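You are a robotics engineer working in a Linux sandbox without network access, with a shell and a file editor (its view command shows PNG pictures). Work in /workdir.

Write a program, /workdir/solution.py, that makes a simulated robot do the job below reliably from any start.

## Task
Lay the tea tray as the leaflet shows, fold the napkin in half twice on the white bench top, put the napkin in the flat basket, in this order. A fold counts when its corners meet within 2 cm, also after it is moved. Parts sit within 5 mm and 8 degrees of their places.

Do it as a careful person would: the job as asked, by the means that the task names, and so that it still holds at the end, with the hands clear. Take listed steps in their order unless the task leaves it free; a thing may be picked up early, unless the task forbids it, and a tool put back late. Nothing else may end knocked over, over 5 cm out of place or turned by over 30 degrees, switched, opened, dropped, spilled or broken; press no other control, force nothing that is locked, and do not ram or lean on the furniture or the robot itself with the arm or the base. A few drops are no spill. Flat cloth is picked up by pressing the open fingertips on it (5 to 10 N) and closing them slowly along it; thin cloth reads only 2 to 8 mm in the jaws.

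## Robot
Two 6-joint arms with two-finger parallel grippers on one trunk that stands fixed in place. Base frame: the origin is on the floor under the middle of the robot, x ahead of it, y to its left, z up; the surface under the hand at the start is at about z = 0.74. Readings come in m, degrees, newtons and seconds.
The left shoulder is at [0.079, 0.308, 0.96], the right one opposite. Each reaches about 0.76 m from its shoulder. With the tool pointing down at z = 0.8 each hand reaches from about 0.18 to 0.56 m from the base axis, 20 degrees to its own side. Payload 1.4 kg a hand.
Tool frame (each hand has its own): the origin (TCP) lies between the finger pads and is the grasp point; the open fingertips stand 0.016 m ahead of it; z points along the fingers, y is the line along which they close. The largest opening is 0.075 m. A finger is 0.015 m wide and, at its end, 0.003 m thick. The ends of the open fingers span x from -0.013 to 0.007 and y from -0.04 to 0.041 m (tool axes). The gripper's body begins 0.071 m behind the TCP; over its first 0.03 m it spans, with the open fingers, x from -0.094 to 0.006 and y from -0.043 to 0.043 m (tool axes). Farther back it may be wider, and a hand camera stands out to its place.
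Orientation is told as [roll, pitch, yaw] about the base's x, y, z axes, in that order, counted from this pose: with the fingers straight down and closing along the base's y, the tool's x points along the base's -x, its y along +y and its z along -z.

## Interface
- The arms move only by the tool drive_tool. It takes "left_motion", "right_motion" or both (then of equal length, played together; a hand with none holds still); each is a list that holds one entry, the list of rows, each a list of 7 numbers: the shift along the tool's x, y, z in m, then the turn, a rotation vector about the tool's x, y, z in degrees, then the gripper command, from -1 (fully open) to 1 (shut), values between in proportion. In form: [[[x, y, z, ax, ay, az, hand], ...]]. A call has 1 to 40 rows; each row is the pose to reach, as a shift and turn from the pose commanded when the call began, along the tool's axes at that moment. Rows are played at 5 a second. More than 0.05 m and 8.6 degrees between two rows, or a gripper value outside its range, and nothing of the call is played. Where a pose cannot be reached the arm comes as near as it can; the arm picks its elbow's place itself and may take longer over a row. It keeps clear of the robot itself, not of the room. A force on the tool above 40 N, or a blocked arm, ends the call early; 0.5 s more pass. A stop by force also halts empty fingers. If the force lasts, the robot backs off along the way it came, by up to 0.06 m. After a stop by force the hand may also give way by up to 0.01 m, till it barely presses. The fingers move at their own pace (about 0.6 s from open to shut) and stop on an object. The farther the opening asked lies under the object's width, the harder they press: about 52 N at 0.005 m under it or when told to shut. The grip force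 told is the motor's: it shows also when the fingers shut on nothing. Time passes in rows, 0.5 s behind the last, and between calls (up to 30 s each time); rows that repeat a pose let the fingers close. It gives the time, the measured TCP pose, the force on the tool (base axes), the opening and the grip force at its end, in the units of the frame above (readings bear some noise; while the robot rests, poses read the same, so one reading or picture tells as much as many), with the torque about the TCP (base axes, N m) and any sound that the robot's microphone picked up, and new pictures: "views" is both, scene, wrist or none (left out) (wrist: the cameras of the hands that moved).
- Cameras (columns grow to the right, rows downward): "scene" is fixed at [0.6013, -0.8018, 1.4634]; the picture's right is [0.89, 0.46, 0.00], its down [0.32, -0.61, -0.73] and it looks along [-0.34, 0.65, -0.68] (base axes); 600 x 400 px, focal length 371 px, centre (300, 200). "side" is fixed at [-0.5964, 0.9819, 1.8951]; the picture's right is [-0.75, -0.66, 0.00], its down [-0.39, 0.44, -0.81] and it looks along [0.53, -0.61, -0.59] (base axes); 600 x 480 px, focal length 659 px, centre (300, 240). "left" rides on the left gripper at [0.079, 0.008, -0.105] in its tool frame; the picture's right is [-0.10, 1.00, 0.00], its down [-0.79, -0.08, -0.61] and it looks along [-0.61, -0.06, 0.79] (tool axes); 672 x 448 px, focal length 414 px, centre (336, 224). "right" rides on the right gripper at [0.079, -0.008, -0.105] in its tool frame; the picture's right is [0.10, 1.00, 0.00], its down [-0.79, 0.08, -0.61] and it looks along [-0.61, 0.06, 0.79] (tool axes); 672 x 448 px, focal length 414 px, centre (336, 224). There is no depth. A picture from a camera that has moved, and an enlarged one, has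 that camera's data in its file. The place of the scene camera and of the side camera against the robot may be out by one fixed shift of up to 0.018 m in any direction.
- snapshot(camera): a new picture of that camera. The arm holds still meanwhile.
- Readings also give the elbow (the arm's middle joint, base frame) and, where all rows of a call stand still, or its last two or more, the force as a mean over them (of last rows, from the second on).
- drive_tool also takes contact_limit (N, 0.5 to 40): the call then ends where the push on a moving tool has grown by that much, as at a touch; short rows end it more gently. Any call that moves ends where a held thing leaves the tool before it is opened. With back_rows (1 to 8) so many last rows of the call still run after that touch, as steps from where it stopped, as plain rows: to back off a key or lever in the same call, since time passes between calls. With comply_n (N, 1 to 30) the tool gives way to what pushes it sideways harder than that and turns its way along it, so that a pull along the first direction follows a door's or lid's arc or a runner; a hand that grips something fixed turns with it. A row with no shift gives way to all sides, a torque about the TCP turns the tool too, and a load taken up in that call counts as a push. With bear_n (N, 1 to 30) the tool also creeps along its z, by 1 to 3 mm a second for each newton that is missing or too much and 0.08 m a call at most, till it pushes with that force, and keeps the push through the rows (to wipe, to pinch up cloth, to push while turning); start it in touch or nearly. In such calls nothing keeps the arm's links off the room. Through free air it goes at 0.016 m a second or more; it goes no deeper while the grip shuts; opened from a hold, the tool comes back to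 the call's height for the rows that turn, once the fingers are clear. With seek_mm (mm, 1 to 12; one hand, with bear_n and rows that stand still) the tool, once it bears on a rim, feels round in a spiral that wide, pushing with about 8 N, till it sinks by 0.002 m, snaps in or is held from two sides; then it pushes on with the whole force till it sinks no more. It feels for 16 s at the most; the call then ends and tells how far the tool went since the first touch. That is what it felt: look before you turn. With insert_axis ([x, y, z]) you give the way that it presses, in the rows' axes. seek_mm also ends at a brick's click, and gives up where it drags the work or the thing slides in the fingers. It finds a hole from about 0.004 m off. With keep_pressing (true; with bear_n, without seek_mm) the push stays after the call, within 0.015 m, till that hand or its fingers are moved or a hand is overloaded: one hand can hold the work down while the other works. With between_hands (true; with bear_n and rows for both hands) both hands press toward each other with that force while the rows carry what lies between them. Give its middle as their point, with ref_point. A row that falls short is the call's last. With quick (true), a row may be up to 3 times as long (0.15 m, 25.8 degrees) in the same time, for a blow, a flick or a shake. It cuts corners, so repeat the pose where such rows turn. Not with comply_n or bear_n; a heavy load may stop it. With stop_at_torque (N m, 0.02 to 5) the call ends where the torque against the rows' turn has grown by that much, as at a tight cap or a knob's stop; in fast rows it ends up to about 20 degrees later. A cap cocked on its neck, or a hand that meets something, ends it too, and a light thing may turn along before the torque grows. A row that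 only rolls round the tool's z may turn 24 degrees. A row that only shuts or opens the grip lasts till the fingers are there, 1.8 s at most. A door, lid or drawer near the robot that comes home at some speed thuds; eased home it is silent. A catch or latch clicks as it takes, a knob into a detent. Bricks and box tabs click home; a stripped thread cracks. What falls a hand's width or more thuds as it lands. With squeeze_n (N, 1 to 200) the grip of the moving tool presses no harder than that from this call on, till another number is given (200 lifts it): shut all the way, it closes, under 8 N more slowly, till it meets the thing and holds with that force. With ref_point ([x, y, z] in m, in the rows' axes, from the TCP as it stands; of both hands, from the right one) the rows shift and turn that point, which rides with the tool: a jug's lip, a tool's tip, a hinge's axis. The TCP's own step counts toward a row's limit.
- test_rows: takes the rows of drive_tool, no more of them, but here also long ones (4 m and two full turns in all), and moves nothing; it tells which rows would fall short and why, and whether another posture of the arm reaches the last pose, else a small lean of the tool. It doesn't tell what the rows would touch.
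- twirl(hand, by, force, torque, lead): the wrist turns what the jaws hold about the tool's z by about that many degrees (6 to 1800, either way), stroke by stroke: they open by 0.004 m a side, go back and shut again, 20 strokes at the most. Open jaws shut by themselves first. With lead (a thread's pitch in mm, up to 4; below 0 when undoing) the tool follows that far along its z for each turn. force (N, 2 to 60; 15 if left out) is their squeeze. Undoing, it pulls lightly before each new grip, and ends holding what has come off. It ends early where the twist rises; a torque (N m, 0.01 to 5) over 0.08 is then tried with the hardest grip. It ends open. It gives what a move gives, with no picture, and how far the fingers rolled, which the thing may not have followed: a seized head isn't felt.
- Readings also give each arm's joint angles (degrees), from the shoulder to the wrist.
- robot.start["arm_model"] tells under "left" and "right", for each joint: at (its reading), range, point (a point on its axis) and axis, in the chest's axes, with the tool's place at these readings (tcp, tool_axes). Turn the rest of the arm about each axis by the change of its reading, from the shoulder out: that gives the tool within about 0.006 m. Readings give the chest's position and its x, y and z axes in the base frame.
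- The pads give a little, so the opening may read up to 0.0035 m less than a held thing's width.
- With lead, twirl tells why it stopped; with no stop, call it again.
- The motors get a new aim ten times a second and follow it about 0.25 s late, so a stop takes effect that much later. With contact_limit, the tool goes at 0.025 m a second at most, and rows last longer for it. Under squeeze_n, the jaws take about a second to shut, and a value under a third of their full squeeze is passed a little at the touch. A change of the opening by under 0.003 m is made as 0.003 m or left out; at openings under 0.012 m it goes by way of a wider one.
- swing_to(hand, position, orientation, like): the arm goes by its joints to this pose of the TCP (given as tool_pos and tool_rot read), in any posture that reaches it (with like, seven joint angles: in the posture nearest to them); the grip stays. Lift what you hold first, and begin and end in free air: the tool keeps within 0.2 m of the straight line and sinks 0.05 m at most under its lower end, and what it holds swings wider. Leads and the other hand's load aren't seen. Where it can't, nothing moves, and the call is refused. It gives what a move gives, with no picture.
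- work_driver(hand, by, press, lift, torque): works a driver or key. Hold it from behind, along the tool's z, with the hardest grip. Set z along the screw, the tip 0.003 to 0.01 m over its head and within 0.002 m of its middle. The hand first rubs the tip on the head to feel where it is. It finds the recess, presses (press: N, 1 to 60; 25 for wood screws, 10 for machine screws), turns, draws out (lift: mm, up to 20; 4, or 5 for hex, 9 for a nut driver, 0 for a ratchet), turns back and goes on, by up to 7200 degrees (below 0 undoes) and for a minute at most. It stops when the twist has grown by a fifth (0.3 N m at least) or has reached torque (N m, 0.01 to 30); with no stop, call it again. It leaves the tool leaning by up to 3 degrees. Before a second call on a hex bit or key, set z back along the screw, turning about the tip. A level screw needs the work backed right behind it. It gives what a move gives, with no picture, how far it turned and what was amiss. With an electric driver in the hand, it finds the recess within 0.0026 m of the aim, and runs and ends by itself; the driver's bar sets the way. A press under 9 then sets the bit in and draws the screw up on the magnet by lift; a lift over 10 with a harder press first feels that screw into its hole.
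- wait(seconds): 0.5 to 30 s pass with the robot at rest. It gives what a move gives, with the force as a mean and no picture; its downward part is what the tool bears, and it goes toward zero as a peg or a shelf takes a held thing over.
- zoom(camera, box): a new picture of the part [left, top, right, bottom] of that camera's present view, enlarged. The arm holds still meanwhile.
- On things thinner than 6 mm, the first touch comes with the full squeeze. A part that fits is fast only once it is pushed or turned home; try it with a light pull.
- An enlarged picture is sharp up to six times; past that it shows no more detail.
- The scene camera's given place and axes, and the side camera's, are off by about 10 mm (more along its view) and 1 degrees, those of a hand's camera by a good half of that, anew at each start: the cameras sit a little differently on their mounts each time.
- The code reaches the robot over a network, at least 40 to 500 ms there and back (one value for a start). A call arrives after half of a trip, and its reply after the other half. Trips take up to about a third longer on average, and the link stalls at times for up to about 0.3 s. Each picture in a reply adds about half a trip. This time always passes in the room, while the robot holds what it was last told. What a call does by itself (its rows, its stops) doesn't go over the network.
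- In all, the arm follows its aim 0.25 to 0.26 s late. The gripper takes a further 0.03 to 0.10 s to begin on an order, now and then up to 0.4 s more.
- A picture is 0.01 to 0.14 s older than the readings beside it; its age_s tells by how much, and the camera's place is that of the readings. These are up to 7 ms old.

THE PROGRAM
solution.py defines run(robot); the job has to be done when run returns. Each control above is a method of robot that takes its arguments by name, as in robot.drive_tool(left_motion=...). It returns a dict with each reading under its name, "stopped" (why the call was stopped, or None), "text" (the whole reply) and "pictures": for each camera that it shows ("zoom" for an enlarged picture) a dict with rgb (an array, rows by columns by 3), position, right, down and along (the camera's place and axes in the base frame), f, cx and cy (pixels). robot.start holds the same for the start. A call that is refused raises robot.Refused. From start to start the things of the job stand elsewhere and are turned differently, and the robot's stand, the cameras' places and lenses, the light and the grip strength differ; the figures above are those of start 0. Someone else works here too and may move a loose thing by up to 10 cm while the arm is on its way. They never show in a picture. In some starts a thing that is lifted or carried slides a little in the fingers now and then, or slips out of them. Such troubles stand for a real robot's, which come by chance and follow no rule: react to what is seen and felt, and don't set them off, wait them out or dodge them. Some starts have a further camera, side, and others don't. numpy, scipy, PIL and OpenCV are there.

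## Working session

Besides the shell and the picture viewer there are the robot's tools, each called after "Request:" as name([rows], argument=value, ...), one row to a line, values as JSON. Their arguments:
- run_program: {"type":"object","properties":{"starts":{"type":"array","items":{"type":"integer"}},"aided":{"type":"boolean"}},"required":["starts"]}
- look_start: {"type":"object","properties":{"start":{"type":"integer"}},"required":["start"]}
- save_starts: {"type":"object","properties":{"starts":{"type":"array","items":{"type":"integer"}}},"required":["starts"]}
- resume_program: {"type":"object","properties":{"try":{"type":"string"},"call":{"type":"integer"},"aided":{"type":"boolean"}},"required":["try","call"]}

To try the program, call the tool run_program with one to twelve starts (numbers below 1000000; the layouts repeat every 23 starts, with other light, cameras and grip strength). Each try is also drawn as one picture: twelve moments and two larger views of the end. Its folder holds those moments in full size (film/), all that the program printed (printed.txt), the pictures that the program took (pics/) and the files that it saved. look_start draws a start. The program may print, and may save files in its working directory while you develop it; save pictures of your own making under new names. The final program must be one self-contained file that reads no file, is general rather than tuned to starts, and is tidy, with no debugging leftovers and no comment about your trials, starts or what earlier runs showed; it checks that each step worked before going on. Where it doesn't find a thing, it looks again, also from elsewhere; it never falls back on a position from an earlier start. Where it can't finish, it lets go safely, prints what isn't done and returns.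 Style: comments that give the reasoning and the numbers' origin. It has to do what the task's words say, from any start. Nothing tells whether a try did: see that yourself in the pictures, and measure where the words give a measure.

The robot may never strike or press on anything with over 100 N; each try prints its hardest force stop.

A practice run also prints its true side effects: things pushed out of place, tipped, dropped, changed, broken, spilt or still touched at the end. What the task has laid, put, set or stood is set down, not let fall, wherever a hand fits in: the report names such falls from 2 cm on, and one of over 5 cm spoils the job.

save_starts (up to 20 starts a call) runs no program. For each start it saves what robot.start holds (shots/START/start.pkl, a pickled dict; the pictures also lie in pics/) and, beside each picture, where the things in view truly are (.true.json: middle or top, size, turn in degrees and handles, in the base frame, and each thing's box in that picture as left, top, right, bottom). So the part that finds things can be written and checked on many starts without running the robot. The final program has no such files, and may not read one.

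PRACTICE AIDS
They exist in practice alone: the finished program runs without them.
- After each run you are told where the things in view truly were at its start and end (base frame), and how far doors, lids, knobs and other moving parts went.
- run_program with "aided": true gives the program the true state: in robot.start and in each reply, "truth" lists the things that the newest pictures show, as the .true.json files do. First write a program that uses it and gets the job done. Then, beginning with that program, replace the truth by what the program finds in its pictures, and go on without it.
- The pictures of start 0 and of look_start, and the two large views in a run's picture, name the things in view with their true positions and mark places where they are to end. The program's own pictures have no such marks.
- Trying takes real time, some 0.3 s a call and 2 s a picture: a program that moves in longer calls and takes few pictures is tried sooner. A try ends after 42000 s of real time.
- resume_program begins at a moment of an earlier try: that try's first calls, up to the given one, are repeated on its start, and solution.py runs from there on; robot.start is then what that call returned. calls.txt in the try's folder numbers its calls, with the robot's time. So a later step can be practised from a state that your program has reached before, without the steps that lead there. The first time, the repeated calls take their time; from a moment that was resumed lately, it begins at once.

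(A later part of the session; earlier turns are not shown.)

```bash
cd /workdir; cat src/80_napkin.py src/82_pinch.py exp/probe.py exp/full.py
```

```text
# ---------------------------------------------------------------- seeing the napkin

NAPKIN = Kind('napkin', None, [((0.14, 0.8), (-0.1, 0.035))], None)
NAPKIN_SIDE = 0.304
CLOTH_GRID = grid_over([0.13, -0.62], [0.76, 0.42], 0.001)


class Sheet(namedtuple('Sheet', 'origin way')):
    """A frame on the bench, in millimetres and degrees: v runs toward the compass direction `way`, u to its right."""

    @property
    def u(self):
        return flat(self.way - np.pi / 2)

    @property
    def v(self):
        return flat(self.way)

    def at(self, u, v, z=0):
        return at_height(self.origin, BENCH) + (u * self.u + v * self.v + z * UP) / 1000

    def local(self, points):
        return (points - self.at(0, 0)) @ np.c_[self.u, self.v, UP] * 1000

    def moved(self, u, v):
        return Sheet(self.at(u, v), self.way)

    def pinch(self, arm, u, v, z, way, lean, tilt, spin):
        return Pinch(arm, self.at(u, v, z), self.way + rad(way), *rad([lean, tilt, spin]))


def off_tray(room, points):
    """The tray's wood is reddish too, so it must not count as cloth."""
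    return (abs(room.tray.local(points)[..., :2]) > TRAY_HALF + 0.008).any(axis=-1)


class Cloth:
    """The napkin's outline as seen from above, pieced together from pictures; its edges lie about `level`."""

    def __init__(self, room, views, level):
        red, shown = np.zeros((2, *CLOTH_GRID.shape[:2]))
        for view in (view.without(room.parts) for view in views):
            red += view.from_above(tint_of(view, NAPKIN), CLOTH_GRID, level)
            shown += view.from_above(view.clear, CLOTH_GRID, level)
        red = red / np.maximum(shown, 0.9) * off_tray(room, np.insert(CLOTH_GRID, 2, BENCH, axis=-1))
        # Closing by 15 mm takes out the white stripes.
        mask = cv2.morphologyEx((red > 0.5).astype(np.uint8), cv2.MORPH_CLOSE, np.ones((15, 15)))
        contour = max(cv2.findContours(mask, cv2.RETR_EXTERNAL, cv2.CHAIN_APPROX_NONE)[0], key=len, default=())
        if len(contour) < 120:
            raise Trouble('the napkin is not to be seen')
        columns, rows = contour[:, 0].T
        self.outline = np.insert(CLOTH_GRID[rows, columns], 2, BENCH, axis=1)
        self.sure = cv2.erode((shown > 0.9).astype(np.uint8), np.ones((15, 15)))[rows, columns] > 0
        (x, y), self.size, degrees = cv2.minAreaRect(self.outline[:, :2].astype(np.float32))
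        self.middle, self.way, self.level = np.array([x, y, BENCH]), rad(degrees), level

    @property
    def folds(self):
        """How many of its two sides are halved; None if a side is neither whole nor half, within 3 cm."""
        halved = [side < 0.75 * NAPKIN_SIDE for side in self.size]
        if all(abs(side - NAPKIN_SIDE / (1 + half)) < 0.03 for side, half in zip(self.size, halved)):
            return sum(halved)
        return None

    def farthest(self, direction):
        return self.outline[(self.outline @ direction).argmax()]

    def hem(self, point, outward):
        """Where the line through a point leaves the outline in this direction."""
        near = self.outline[abs((self.outline - point) @ cross(UP, outward)) < 0.007]
        if not len(near):
            raise Trouble('the napkin has an odd shape')
        reach = (near - point) @ outward
        return point + np.median(reach[reach > reach.max() - 0.008]) * outward

    def middle_of_side(self, outward):
        """The point of a side that lies halfway between the two hems that meet it."""
        along = cross(UP, outward)
        ends = [self.hem(self.farthest(outward + way) - 0.018 * outward, way) for way in (along, -along)]
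        return self.hem((ends[0] + ends[1]) / 2, outward)

    def squared(self, way):
        """The frame in the outline's middle that runs along its sides and most nearly this way."""
        return Sheet(self.middle, way + wrapped(4 * (self.way - way)) / 4)

    def near_left(self, way):
        """The frame in the near left corner that runs along the near side, a crease.

        The crease's rounded back shows about 5 mm inside of where a finger meets it.
        """
        rough = self.squared(way)
        quarter = np.ptp(rough.local(self.outline)[:, 0]) / 4
        a, b = (self.hem(rough.at(u, 0), -rough.v) for u in (-1.3 * quarter, 1.3 * quarter))
        sheet = Sheet(a, heading(b - a) + np.pi / 2)
        left = self.hem(sheet.at(0, 35), -sheet.u)
        return Sheet(self.hem(left + 0.02 * sheet.u, -sheet.v), sheet.way).moved(-25, -6)


def outline_near(room, spot, level):
    """Look at the napkin, which lay about this spot, till all of its outline has been seen, or nearly all; else None."""
    views, cloth = [], None
    for swing in (0, -35, 35, -60, 60, 15):
        views += islice(looks_at(room, spot, [swing], 0, 0.38), 1)
        with suppress(Trouble):
            cloth = Cloth(room, views, level)
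            if cloth.sure.mean() > 0.97:
                break
            spot = cloth.outline[~cloth.sure].mean(axis=0)
    return cloth if cloth and cloth.sure.mean() > 0.8 else None


def find_napkin(room, level):
    """Take the napkin's outline: where it should be, or else wherever looks over the whole bench show it."""
    way = room.napkin.way if room.napkin else 0.0
    room.cloth = room.napkin and outline_near(room, room.napkin.origin, level)
    for looks in (OVERVIEW[:4], OVERVIEW[4:]):
        with suppress(Trouble):
            room.cloth = room.cloth or outline_near(room, Cloth(room, looks_everywhere(room, looks), level).middle, level)
    if not room.cloth:
        raise Trouble('the napkin is not to be seen')
    room.napkin = room.cloth.squared(way)
    trace('CLOTH', np.round(room.cloth.size, 3), room.cloth.middle, round(np.degrees(room.napkin.way)), round(room.cloth.sure.mean(), 2))


def check_unmoved(room, arm):
    """What a hand's camera shows of the napkin's outline must still lie where it was taken."""
    now = Cloth(room, [room.body.look(arm)], room.cloth.level)
    near = now.outline[now.sure & (np.linalg.norm(now.outline - arm.tips(), axis=1) < 0.2)]
    trace('unmoved', len(near), np.percentile(cKDTree(room.cloth.outline).query(near)[0], [50, 70, 90]) * 1e3 if len(near) else '')
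    if len(near) > 60 and np.percentile(cKDTree(room.cloth.outline).query(near)[0], 70) > 0.02:
        raise Trouble('the napkin has been moved')


def flat_corner(room, view, near, outward):
    """The corner, pointing `outward`, of cloth that lies flat within 5 cm of a place, and whether it shows in full."""
    cloth = Cloth(room, [view], BENCH + 0.002)
    reach = np.where(np.linalg.norm(cloth.outline - near, axis=1) < 0.05, cloth.outline @ outward, -np.inf)
    if not np.isfinite(reach.max()):
        return near + 0.015 * outward, False
    return cloth.outline[reach.argmax()], cloth.sure[reach.argmax()]


def raised_corner(room, views, near, outward):
    """The corner, pointing `outward`, of cloth that stands in the air near a place, where two sight lines cross."""
    across_rays = []
    for view in views:
        pixels = grid_over([0.5, 0.5], view.size, 1).swapaxes(0, 1)
        red = tint_of(view, NAPKIN) * view.without(room.parts).clear * off_tray(room, view.on_level(pixels, TRAY_RIM))
        expected, beyond = view.pixels(np.array([near, near + 0.01 * outward]))
        pieces = cv2.connectedComponents(((red > 0.5) & (np.linalg.norm(pixels - expected, axis=2) < 90)).astype(np.uint8))[1]
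        sizes = np.bincount(pieces.ravel())
        cloth = pixels[(pieces > 0) & (sizes[pieces] > 60)]
        if not len(cloth):
            raise Trouble('the raised corner of the napkin is not to be seen')
        ray = unit(view.rays(cloth[(cloth @ (beyond - expected)).argmax()]))
        across_rays.append(np.eye(3) - np.outer(ray, ray))
    return np.linalg.solve(sum(across_rays), sum(plane @ view.place for plane, view in zip(across_rays, views)))


# ---------------------------------------------------------------- hands at the cloth

class Pinch(namedtuple('Pinch', 'arm tips way lean tilt spin')):
    """A hand at the cloth, known by the middle of its fingertips.

    From straight down the fingers lean toward the compass direction `way` and tilt to the left of it.
    With a spin of 90 degrees about themselves, either way round, they close along `way`.
    """

    @property
    def axes(self):
        return about_z(self.way) @ turn([0, -self.lean, 0]) @ turn([self.tilt, 0, 0]) @ FINGERS_DOWN @ about_z(self.spin)

    def shifted(self, by):
        return self._replace(tips=self.tips + by)

    def backed(self, by):
        return self.shifted(-by * self.axes[:, 2])

    def opened(self, gap):
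        """Where the hand is once it has opened this far with its lower finger staying put."""
        across_jaws = self.axes[:, 1]
        return self.shifted(gap / 2 * np.sign(across_jaws[2]) * across_jaws)

    def toward(self, other, share):
        return Pinch(self.arm, *(a + share * (b - a) for a, b in zip(self[1:], other[1:])))

    def posture(self, seed=None):
        return self.arm.solve(self.tips - FINGERTIP * self.axes[:, 2], self.axes, seed)

    def reached(self, seed):
        """The posture, with the fingers leaning outward by as much as a bent elbow demands."""
        level = flat(self.arm.bearing(self.tips)[0] - np.pi / 2)
        for lean in rad(np.arange(0, 25, 2)):
            axes = turn(lean * level) @ self.axes
            q = self.arm.solve(self.tips - FINGERTIP * axes[:, 2], axes, seed)
            if q is not None and q[2] > TIGHT_ELBOW:
                return q
        q = self.posture(seed)
        if q is None:
            raise Trouble(f'the {self.arm.side} arm does not reach that far')
        return q


# A pinch that the cloth calls for; the changes of its way, lean, tilt and spin (degrees) that the cloth
# puts up with; the opening; and a function that gives the other pinches that go with it.
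Station = namedtuple('Station', 'pinch leeway gap company', defaults=(((), (), (), ()), 0.0, lambda pinch: []))
Plan = namedtuple('Plan', 'cost stages')
NO_PLAN = Plan(np.inf, None)
TIGHT_ELBOW = rad(31)


def strain(value, easy, limit):
    """A cost that grows from 0, where a value is easy, to 3 at its limit, and has no end beyond that."""
    share = (value - easy) / (limit - easy)
    return np.inf if share > 1 else 3 * max(0.0, share) ** 2


class Planner:
    """Picks, within the stations' leeway, pinches that the arms reach with ease and that keep them clear."""

    def __init__(self, room):
        self.room = room
        self.gauges = {arm: room.gauge(arm, alone=True, touching=True) for arm in room.body.arms}

    def fit(self, station, change):
        """The station's pinch with a change, what it costs the arm, and the balls that fill the arm."""
        pinch = Pinch(*station.pinch[:2], *(np.array(station.pinch[2:]) + rad(change)))
        cost, balls = 0.0, []
        for one in [pinch] + station.company(pinch):
            q = one.posture()
            if q is None or q[2] < TIGHT_ELBOW:
                return pinch, np.inf, None
            play = np.minimum(q - one.arm.low, one.arm.high - q).min()
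            cost = max(cost, strain(q[2], EASY_ELBOW + 0.1, TIGHT_ELBOW) + strain(play, rad(12), rad(1))
                       + strain(self.gauges[one.arm](q, station.gap), 0.02, 0.002))
            balls.append(arm_balls(one.arm, q, station.gap))
        return pinch, cost, [np.concatenate(column) for column in zip(*balls)]

    def choose(self, stage, changes_before, limit):
        """The cheapest pinches for one stage: (cost, pinches, their changes). Ten degrees of change cost 1."""
        offers = [[((abs(change).sum() + abs(change - before).sum() / 2) / 10, change, cache(partial(self.fit, station, change)))
                   for change in np.array(list(product(*((0, *more) for more in station.leeway))))]
                  for station, before in zip(stage, changes_before)]
        best = limit, None, None
        for offer in sorted(product(*offers), key=lambda offer: sum(cost for cost, _, _ in offer)):
            costs, changes, fits = zip(*offer)
            if sum(costs) >= best[0]:
                break
            pinches, strains, balls = zip(*(fit() for fit in fits))
            cost = sum(costs) + sum(strains)
            if cost < best[0] and len(balls) == 2:
                (one, radii), (other, other_radii) = balls
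                cost += strain((cdist(one, other) - radii[:, None] - other_radii).min(), 0.018, 0.004)
            if cost < best[0]:
                best = cost, list(pinches), changes
        return best

    def arrange(self, stages, limit=np.inf):
        """A plan, cheaper than `limit`, for stages that each hold a station for one hand or for both."""
        total, chosen, changes = 0.0, [], {}
        for stage in stages:
            arms = [station.pinch.arm for station in stage]
            cost, pinches, new = self.choose(stage, [changes.get(arm, 0) for arm in arms], limit - total)
            if not pinches:
                return NO_PLAN
            total, chosen = total + cost, chosen + [pinches]
            changes.update(zip(arms, new))
        return Plan(total, chosen)


def move(room, stages, step=0.012, rows=None, **options):
    """Move the hands together through stages, each a pinch for every hand, by `step` a row or in so many rows a stage."""
    tracks = {pinch.arm: [pinch.arm.goal] for pinch in stages[0]}
    for before, after in zip([[arm.pinch for arm in tracks]] + stages, stages):
        count = rows or 1 + int(max(max(np.linalg.norm(b.tips - a.tips) / step, np.linalg.norm(turn_of(b.axes @ a.axes.T)) / rad(6))
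                                    for a, b in zip(before, after)))
        for (a, b), row in product(zip(before, after), range(count)):
            tracks[a.arm].append(a.toward(b, (row + 1) / count).reached(tracks[a.arm][-1]))
    if not room.body.play({arm: track[1:] for arm, track in tracks.items()}, cloth=True, **options):
        raise Trouble('a hand was stopped at the napkin')
    for pinch in stages[-1]:
        pinch.arm.pinch = pinch


def raised(pinches, by):
    return [pinch.shifted(by * UP) for pinch in pinches]


def hover(room, pinch, gap):
    """Take the open hand to a pinch by a clear way."""
    goal = pinch.posture()
    if goal is None or not room.go(pinch.arm, goal, gap):
        raise Trouble(f'no clear way for the {pinch.arm.side} hand to the napkin')
    pinch.arm.pinch = pinch


def feel_bench(arm, height):
    """The middle of the fingertips is known to be this far above the bench: take the arm's error in height out."""
    arm.shift = arm.shift - (arm.tips()[2] - BENCH - height) * UP


def change_jaws(room, pinches, gap):
    """Go to these pinches while the opening changes in step, by 8 mm a row."""
    count = 2 + int(abs(gap - pinches[0].arm.jaws) / 0.008)
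    move(room, [pinches], rows=count, gaps={pinch.arm: np.linspace(pinch.arm.jaws, gap, count + 1)[1:] for pinch in pinches})


def shut(room, pinches, pushes=None):
    """Shut the jaws slowly, which a low squeeze does, and then hard."""
    for _ in range(4):
        move(room, [pinches], rows=1, gaps={pinch.arm: 0.0 for pinch in pinches}, pushes=pushes, squeeze_n=30)
        trace('slow', *[round(pinch.arm.gap * 1e3, 1) for pinch in pinches])
        if all(pinch.arm.gap < 0.006 for pinch in pinches):
            break
    move(room, [pinches], rows=3, pushes=pushes, squeeze_n=200)


def check_cloth(pinches, least=0.0007):
    """The jaws read 1.1 mm on one ply and 1.6 to 2.2 mm on two."""
    for pinch in pinches:
        if pinch.arm.gap < least:
            raise Trouble(f'the {pinch.arm.side} hand has not got hold of the napkin')


def let_go(room, pinches, gap=0.016):
    """Open just enough, and draw the fingers out along themselves."""
    wide = [pinch.opened(gap) for pinch in pinches]
    change_jaws(room, wide, gap)
    move(room, [[pinch.backed(0.05) for pinch in wide]], 0.008)


def press(room, pinches, force):
    """Press the fingertips on the cloth, a millimetre thick, till the force reads right; gives the pushes for that."""
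    pushes = {pinch.arm: 0.0 for pinch in pinches}
    for _ in range(4):
        more = {arm: np.clip(push + force - arm.force[2], 0, 20) for arm, push in pushes.items()}
        for pinch in pinches:
            feel_bench(pinch.arm, 0.001)
            pinch.arm.goal, pinch.arm.pinch = pinch.posture(pinch.arm.goal), pinch
        move(room, [pinches], rows=5, pushes={arm: np.interp(range(1, 6), [0, 3], [pushes[arm], more[arm]]) for arm in more})
        pushes = more
        if all(abs(arm.force[2] - force) < 1.5 for arm in pushes):
            break
    for arm in pushes:
        feel_bench(arm, 0.001)
    return pushes


def pinch_up(room, pinches, gap):
    """Press open fingertips on flat cloth and close them along it, which raises a ridge between them."""
    for pinch in raised(pinches, 0.05):
        hover(room, pinch, gap)
    for pinch in pinches:
        check_unmoved(room, pinch.arm)
    move(room, [raised(pinches, 0.012)])
    room.body.settle([pinch.arm for pinch in pinches], 0.001, 3)
    move(room, [raised(pinches, -0.004)], 0.004)
    pushes = press(room, pinches, 11)
    shut(room, pinches, pushes)
    try:
        check_cloth(pinches)
    except Trouble:
        # Opening under pressure smooths a ridge out again.
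        move(room, [pinches], rows=6, gaps={arm: np.linspace(0.01, gap, 6) for arm in pushes}, pushes=pushes)
        raise
    finally:
        move(room, [pinches], rows=3, pushes={arm: np.linspace(push, 0, 4)[1:] for arm, push in pushes.items()})
    for pinch in pinches:
        feel_bench(pinch.arm, 0.001)


def astride(pinch, gap):
    """The open hand that shuts to this pinch with its lower fingertip keeping its height."""
    return pinch.shifted(gap / 2 * abs(pinch.axes[2, 1]) * UP)


def crease_company(gap, pinch):
    beside = astride(pinch, gap).shifted(-0.02 * flat(pinch.way))
    return [astride(pinch, gap), beside, beside.shifted(0.04 * UP)]


def take_crease(room, pinch, gap, attempt):
    """Grip a crease without pressing on it, which would shift the layers: the lower finger skims the bench.

    Each new attempt bites 2 mm deeper. Every second one closes from farther back, so that the upper
    finger already holds the cloth down when the lower one meets it.
    """
    pinch = pinch.shifted(0.002 * attempt * flat(pinch.way))
    over, beside, above = crease_company(gap, pinch)
    start = beside if attempt % 2 else over
    hover(room, above, gap)
    check_unmoved(room, pinch.arm)
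    move(room, [raised([beside], 0.008)])
    room.body.settle([pinch.arm], 0.001, 3)
    move(room, [raised([beside], -0.007)] * 2, 0.004)
    feel_bench(pinch.arm, over.tips[2] - pinch.tips[2])
    move(room, [raised([beside], 0.022), raised([start], 0.022), [start]], 0.008)
    room.body.settle([pinch.arm], 0.001, 3)
    change_jaws(room, [pinch], 0.012)
    shut(room, [pinch])
    check_cloth([pinch])


def set_cloth_down(room):
    """After trouble: lower the shut hands together till one is 35 mm over the bench, clear of any rim, and open them."""
    arms = [arm for arm in room.body.arms if arm.jaws == 0 and not arm.load]
    for arm in arms:
        room.body.renew_aim(arm)
    drop = min((arm.tips()[2] - BENCH - 0.035 for arm in arms), default=0.0)
    tracks = {arm: straight(arm, arm.goal, arm.pose(arm.goal)[0] - drop * UP, arm.pose(arm.goal)[1]) for arm in arms}
    if drop > 0 and all(tracks.values()):
        room.body.play(tracks, cloth=True, contact_limit=20)
    if arms:
        room.body.play({arm: [arm.goal] * 3 for arm in arms}, {arm: 0.03 for arm in arms})
ROOM=[None]; ORDER=[2,1,0,3]
SHOTS={'fin':(40,90,40),'apex':(90,70,60),'low':(75,70,20),'gripped':(100,70,10),'entry':(0,200,10),'in':(0,0,20)}
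def fmt(L): return [str(l.round().astype(int).tolist()).replace(' ','') for l in np.atleast_2d(L)]
def picture(tag,at,arm=None):
    robot=LOG[0]; robot.tag=tag
    if arm: robot.snapshot(camera=arm.side)
    else: shot(robot,at,55)
    robot.tag=''
def probe(label,sheet,value=None,idx=None):
    robot=LOG[0]; C=nap(robot); gaps=['%.1f'%(a.gap*1e3) for a in ROOM[0].body.arms]
    if label in SHOTS and PICS[0]: picture(label,sheet.at(*SHOTS[label]))
    if C is None: trace(label,'no truth',*gaps); return value
    C=C[ORDER]; L=sheet.local(C)
    if idx is not None:
        true=C[idx:idx+2].mean(0); miss=value-true
        if idx==0: miss[2]=0
        trace(label,*fmt(L),'seen',*fmt(sheet.local(value)),'off %d'%(np.linalg.norm(miss)*1e3)); return value if np.linalg.norm(miss)<TRUST[0] else (true if idx else at_height(true,BENCH))
    if label in('down','low','packet','gripped','entry','in','done','basket'):
        trace(label,*fmt(L-L.mean(0)),'at',*fmt(L.mean(0)),'MAX %d'%(cdist(C,C).max()*1e3),*gaps,'' if value is None else round(value))
    else: trace(label,*fmt(L),*gaps,'' if value is None else round(value))
PICS=[True]; TRUST=[.012]
def guarded(body):
    def run(robot):
        robot,room,n=setup(robot); ROOM[0]=room
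        try: body(robot,room,n)
        except Trouble as e:
            import traceback; trace('GAVE UP',e,[f.name+str(f.lineno) for f in traceback.extract_tb(e.__traceback__)])
        except Exception:
            import traceback; trace(traceback.format_exc()); print('CRASH')
        finally: save_room(robot,room)
    return run
def devs(name,plan):
    trace('PLAN',name,round(plan.cost,1))

import os,traceback
_run,_Room,_lay,_survey,_fold,_away=run,Room,lay_tray,survey,fold_napkin,put_napkin_away
class Room(_Room):
    def __init__(s,b): _Room.__init__(s,b); ROOM[0]=s
def _timed(name,f):
    def g(room):
        LOG[0].tag=name; trace('=====',name,'clock',round(LOG[0].last['clock']),'real',round(time.time()-T0)); f(room)
    return g
survey,lay_tray,fold_napkin,put_napkin_away=[_timed(n,f) for n,f in(('survey',_survey),('tray',_lay),('fold',_fold),('away',_away))]
_print=print
def print(*a,**k):
    _print(*a,**k)
    if 'file' not in k:
        e=sys.exc_info()[1]; trace('PRINT',*a,[f.name+str(f.lineno) for f in traceback.extract_tb(e.__traceback__)] if e else '')
def run(robot):
    global T0
    T0=time.time(); robot=LOG[0]=Logged(robot); TRUST[0]=1e9; PICS[0]=False
    try: _run(robot); probe('basket',basket_sheet(ROOM[0])) if ROOM[0].basket else 0
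    except Exception: trace(traceback.format_exc()); _print('CRASH')
    finally: trace('===== end','clock',round(robot.last['clock']),'real',round(time.time()-T0)); save_room(robot,ROOM[0])
```

```bash
cd /workdir; for s in 207 209 210; do echo "=== $s"; awk '/SHEET/{f=1} f' runs/042_start$s/trace.txt | cut -c1-230 | head -70; done
```

```text
=== 207
321 SHEET [0.3,-0.014,0.74] 16 17.5
325 unmoved 312 [6.,6.,7.]
326 unmoved 399 [1.414,2.,2.]
333 slow 26.4 29.6
334 slow 2.0 1.6
336 pinched [148,129,1] [144,-128,1] [-159,-129,1] [-153,125,1] 1.6 1.6 
341 laid [297,154,2] [296,150,1] [-6,157,1] [-4,149,2] 2.0 1.6 
350 CLOTH [0.154,0.307] [0.422,-0.132,0.74] 15 1.0
352 LANDMARK Basket [0.1,-1.8,5.7] -0.1
352 SHEET [0.32,-0.069,0.74] 32 11.8
352 strip [298,153,2] [297,149,1] [-5,151,1] [-3,143,2] 75.2 74.8 
354 unmoved 229 [3.162,6.,6.708]
364 slow 2.0
366 fin [293,152,2] [292,148,1] [-2,156,35] [5,151,40] 75.2 1.6 
372 corner [293,152,2] [292,148,1] [-1,157,35] [6,150,40] seen [3,147,41] off 8
377 slow 2.4
379 hang [15,125,26] [9,118,27] [9,161,303] [13,150,306] 2.0 1.6 
381 over [-62,126,26] [-65,123,29] [-71,163,308] [-66,152,309] 2.0 1.6 
382 drawn [-16,136,1] [-18,140,2] [31,162,243] [34,152,244] 2.0 1.6 
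383 apex [-9,141,1] [-15,141,2] [129,162,143] [132,151,145] 2.0 1.6 
385 lower [-5,143,1] [-10,143,2] [52,160,90] [59,151,93] seen [-6,138,0] off 5
386 down [-4,-4,-15] [-10,-3,-14] [7,8,14] [8,-2,15] at [0,147,16] MAX 34 2.0 1.6 
389 low [3,-3,-8] [-2,-3,-6] [-5,7,4] [4,-1,11] at [-10,140,9] MAX 19 2.0 20.0 
395 CLOTH [0.165,0.155] [0.405,-0.078,0.74] 30 1.0
395 ===== away clock 832 real 4047
397 LANDMARK Basket [0.1,-1.7,2.7] -0.1
397 packet [7,-3,-1] [1,-3,-1] [-8,8,0] [0,-2,1] at [13,159,2] MAX 18 74.8 74.8 153
399 unmoved 458 [2.236,4.123,8.544]
407 slow 3.2
408 gripped [2,-1,-1] [-5,-3,-1] [-15,7,-1] [18,-3,2] at [21,159,2] MAX 35 74.8 3.2 
410 entry [-2,0,-1] [-1,7,-1] [8,17,-1] [-4,-25,2] at [175,198,2] MAX 42 74.8 2.4 
412 in [-3,2,-1] [-4,11,-1] [4,18,-1] [2,-30,2] at [88,52,6] MAX 48 74.8 2.8 
418 CLOTH [0.172,0.156] [0.285,-0.461,0.74] -7 1.0
418 PRINT All done. 
423 basket [-3,1,-1] [-4,10,-1] [5,17,-1] [2,-28,2] at [88,52,6] MAX 45 74.8 74.8 
423 ===== end clock 891 real 4378
=== 209
410 SHEET [0.3,0.141,0.74] 8 18.7
414 unmoved 410 [2.,3.,5.]
415 unmoved 404 [14.,14.318,15.]
423 slow 2.0 2.2
425 pinched [142,129,1] [137,-127,1] [-166,-128,2] [-160,125,1] 1.8 1.8 
430 laid [294,149,2] [292,148,1] [-10,158,1] [-8,150,2] 1.8 2.0 
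443 CLOTH [0.153,0.314] [0.4,0.007,0.74] 6 1.0
445 LANDMARK Basket [0.9,-1.2,-0.5] -0.2
445 SHEET [0.32,0.03,0.74] 32 4.5
445 strip [296,156,2] [294,155,1] [-9,154,1] [-6,146,2] 74.6 75.0 
447 unmoved 247 [4.,8.306,9.]
458 slow 2.0
461 fin [291,156,2] [289,155,1] [-1,159,40] [6,154,45] 74.6 1.8 
467 corner [291,156,2] [289,155,1] [-1,160,41] [7,154,46] seen [0,159,41] off 3
471 slow 2.2
473 hang [33,122,19] [29,126,25] [8,152,318] [12,142,316] 2.0 1.8 
475 over [-31,123,25] [-38,126,31] [-69,154,314] [-66,144,314] 2.0 1.8 
476 drawn [-14,128,1] [-17,132,2] [32,155,247] [36,144,247] 2.0 1.8 
477 apex [-16,133,1] [-18,134,2] [134,154,154] [138,144,154] 2.0 1.8 
481 lower [-10,133,1] [-12,135,2] [43,148,97] [47,138,98] seen [-10,132,0] off 2
482 down [-5,-4,-15] [-7,-2,-14] [5,8,14] [7,-2,15] at [-5,137,16] MAX 31 2.2 1.8 
485 low [0,2,-9] [-3,2,-8] [1,4,8] [2,-8,9] at [-11,130,10] MAX 20 2.2 20.5 
491 CLOTH [0.162,0.149] [0.4,0.019,0.74] 33 1.0
491 ===== away clock 1071 real 4748
493 LANDMARK Basket [1.1,-1.5,-3.1] -0.1
493 packet [5,0,-1] [2,1,0] [-7,5,-1] [-1,-6,1] at [10,155,2] MAX 13 74.8 75.0 149
495 unmoved 438 [2.,5.,7.886]
502 slow 2.6
503 gripped [5,6,-1] [2,6,0] [-9,-1,0] [2,-11,2] at [-1,138,2] MAX 17 74.8 2.4 
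505 entry [8,-3,-1] [7,0,0] [-4,9,0] [-11,-6,2] at [126,245,2] MAX 19 74.8 2.4 
507 in [8,-1,-1] [8,0,0] [-5,8,0] [-12,-8,2] at [60,76,6] MAX 21 74.8 2.4 
513 CLOTH [0.159,0.158] [0.346,-0.268,0.74] -6 1.0
513 PRINT All done. 
518 basket [7,0,-1] [7,0,0] [-4,8,0] [-11,-8,2] at [61,76,6] MAX 19 74.8 75.0 
518 ===== end clock 1132 real 5070
=== 210
384 SHEET [0.3,0.068,0.74] 8 17.1
388 unmoved 371 [6.,7.,8.]
389 unmoved 470 [1.,1.,3.]
397 slow 2.0 2.0
399 pinched [148,136,1] [147,-120,1] [-156,-126,2] [-154,128,1] 1.9 1.9 
404 laid [300,161,2] [298,159,1] [-6,155,1] [-2,149,2] 1.9 1.9 
411 CLOTH [0.156,0.308] [0.401,-0.067,0.74] 8 1.0
413 LANDMARK Basket [1.5,-1.7,4.6] -0.1
413 SHEET [0.32,0.012,0.74] 24 5.9
413 strip [301,162,2] [297,161,1] [-5,156,1] [-1,151,2] 74.6 75.0 
415 unmoved 247 [4.,6.,6.708]
422 slow 1.8
425 fin [294,161,2] [292,159,1] [3,171,41] [11,163,45] 74.6 1.8 
432 corner [294,161,2] [292,159,1] [1,169,40] [9,162,44] seen [3,164,39] off 3
437 slow 2.2
439 hang [62,139,27] [39,149,35] [5,155,307] [9,143,308] 2.2 1.9 
441 over [-10,126,28] [-16,135,38] [-71,154,313] [-66,143,313] 2.2 1.9 
442 drawn [0,148,1] [-5,149,1] [28,157,249] [33,146,249] 2.2 1.9 
443 apex [-3,152,1] [-8,151,3] [133,161,152] [138,150,152] 2.2 1.9 
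445 lower [1,153,1] [-4,152,3] [54,155,96] [60,145,97] seen [-1,149,0] off 3
446 down [-2,-2,-15] [-5,-3,-13] [0,8,14] [7,-3,15] at [-2,154,16] MAX 31 2.2 1.8 
449 low [-1,-1,-10] [-5,-2,-8] [0,7,9] [6,-3,10] at [-4,149,11] MAX 21 2.2 19.6 
457 CLOTH [0.159,0.155] [0.407,-0.016,0.74] 19 1.0
457 ===== away clock 954 real 4358
459 LANDMARK Basket [1.7,-1.2,0.2] -0.1
459 packet [1,-3,-1] [-2,-4,-1] [-4,7,0] [5,0,1] at [14,164,2] MAX 11 75.0 74.6 150
461 unmoved 381 [1.414,3.,5.385]
470 slow 2.6
471 gripped [2,0,-1] [-3,0,-1] [-5,4,0] [6,-5,1] at [13,165,2] MAX 14 75.0 2.6 
473 entry [2,-1,-1] [1,5,-1] [2,4,0] [-6,-8,2] at [163,226,2] MAX 15 75.0 2.5 
475 in [3,2,-1] [2,6,-1] [1,4,0] [-6,-12,2] at [81,70,6] MAX 19 75.0 2.6 
481 CLOTH [0.153,0.164] [0.334,-0.365,0.74] 10 1.0
481 PRINT All done. 
486 basket [2,3,-1] [2,6,-1] [1,3,0] [-5,-13,2] at [81,69,6] MAX 20 75.0 74.6 
486 ===== end clock 1012 real 4677
```

```bash
cd /workdir; for s in 211 212; do echo "=== $s"; awk '/ low /{f=1} f' runs/042_start$s/trace.txt | cut -c1-230 | head -70; done
```

```text
=== 211
403 low [1,0,-11] [-8,-2,-9] [3,9,9] [4,-7,11] at [-14,137,12] MAX 23 1.9 19.5 
411 CLOTH [0.155,0.155] [0.4,-0.037,0.74] 31 1.0
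411 ===== away clock 811 real 3887
413 LANDMARK Basket [-0.4,-3.2,0.9] -0.1
413 packet [5,-2,-1] [-3,-4,-1] [-6,9,-1] [4,-3,2] at [11,159,2] MAX 15 74.6 74.9 150
415 unmoved 305 [2.828,3.921,5.831]
425 slow 1.8
426 gripped [2,0,-1] [-5,-4,-1] [-10,6,-1] [13,-3,2] at [-13,131,2] MAX 24 74.6 1.8 
428 entry [1,-2,-1] [-3,6,-1] [5,11,-1] [-3,-16,2] at [145,248,2] MAX 28 74.6 1.8 
430 in [1,7,-7] [-3,7,5] [1,7,11] [1,-20,-10] at [64,84,20] MAX 34 74.6 1.8 
436 CLOTH [0.152,0.163] [0.274,-0.383,0.74] 1 0.99
436 PRINT All done. 
441 basket [1,6,-8] [-4,6,5] [2,6,11] [2,-19,-8] at [68,80,19] MAX 31 74.6 74.7 
441 ===== end clock 865 real 4242
=== 212
432 low [-2,-2,-6] [0,-5,-4] [-2,7,1] [4,0,8] at [9,122,7] MAX 15 1.9 20.2 
438 CLOTH [0.163,0.151] [0.402,-0.108,0.74] 30 1.0
438 ===== away clock 829 real 4054
440 LANDMARK Basket [1.5,-1.3,-2.] 0.0
440 packet [-1,-3,-1] [-1,-6,0] [-1,9,-1] [3,0,1] at [19,161,2] MAX 15 74.6 74.9 149
442 unmoved 368 [2.236,3.606,6.708]
448 slow 2.2
449 gripped [0,4,-1] [0,0,0] [-5,3,0] [4,-7,2] at [12,153,2] MAX 14 74.6 2.2 
451 entry [2,3,-1] [-1,2,0] [1,9,0] [-2,-14,2] at [139,235,2] MAX 23 74.6 2.2 
453 in [2,4,-2] [-1,4,-1] [1,8,0] [-1,-16,2] at [71,74,7] MAX 24 74.6 2.2 
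457 CLOTH [0.156,0.164] [0.349,-0.343,0.74] -13 1.0
457 PRINT All done. 
462 basket [2,4,-2] [-2,4,-1] [2,8,0] [-2,-16,2] at [72,74,7] MAX 24 74.6 74.9 
462 ===== end clock 873 real 4317
```

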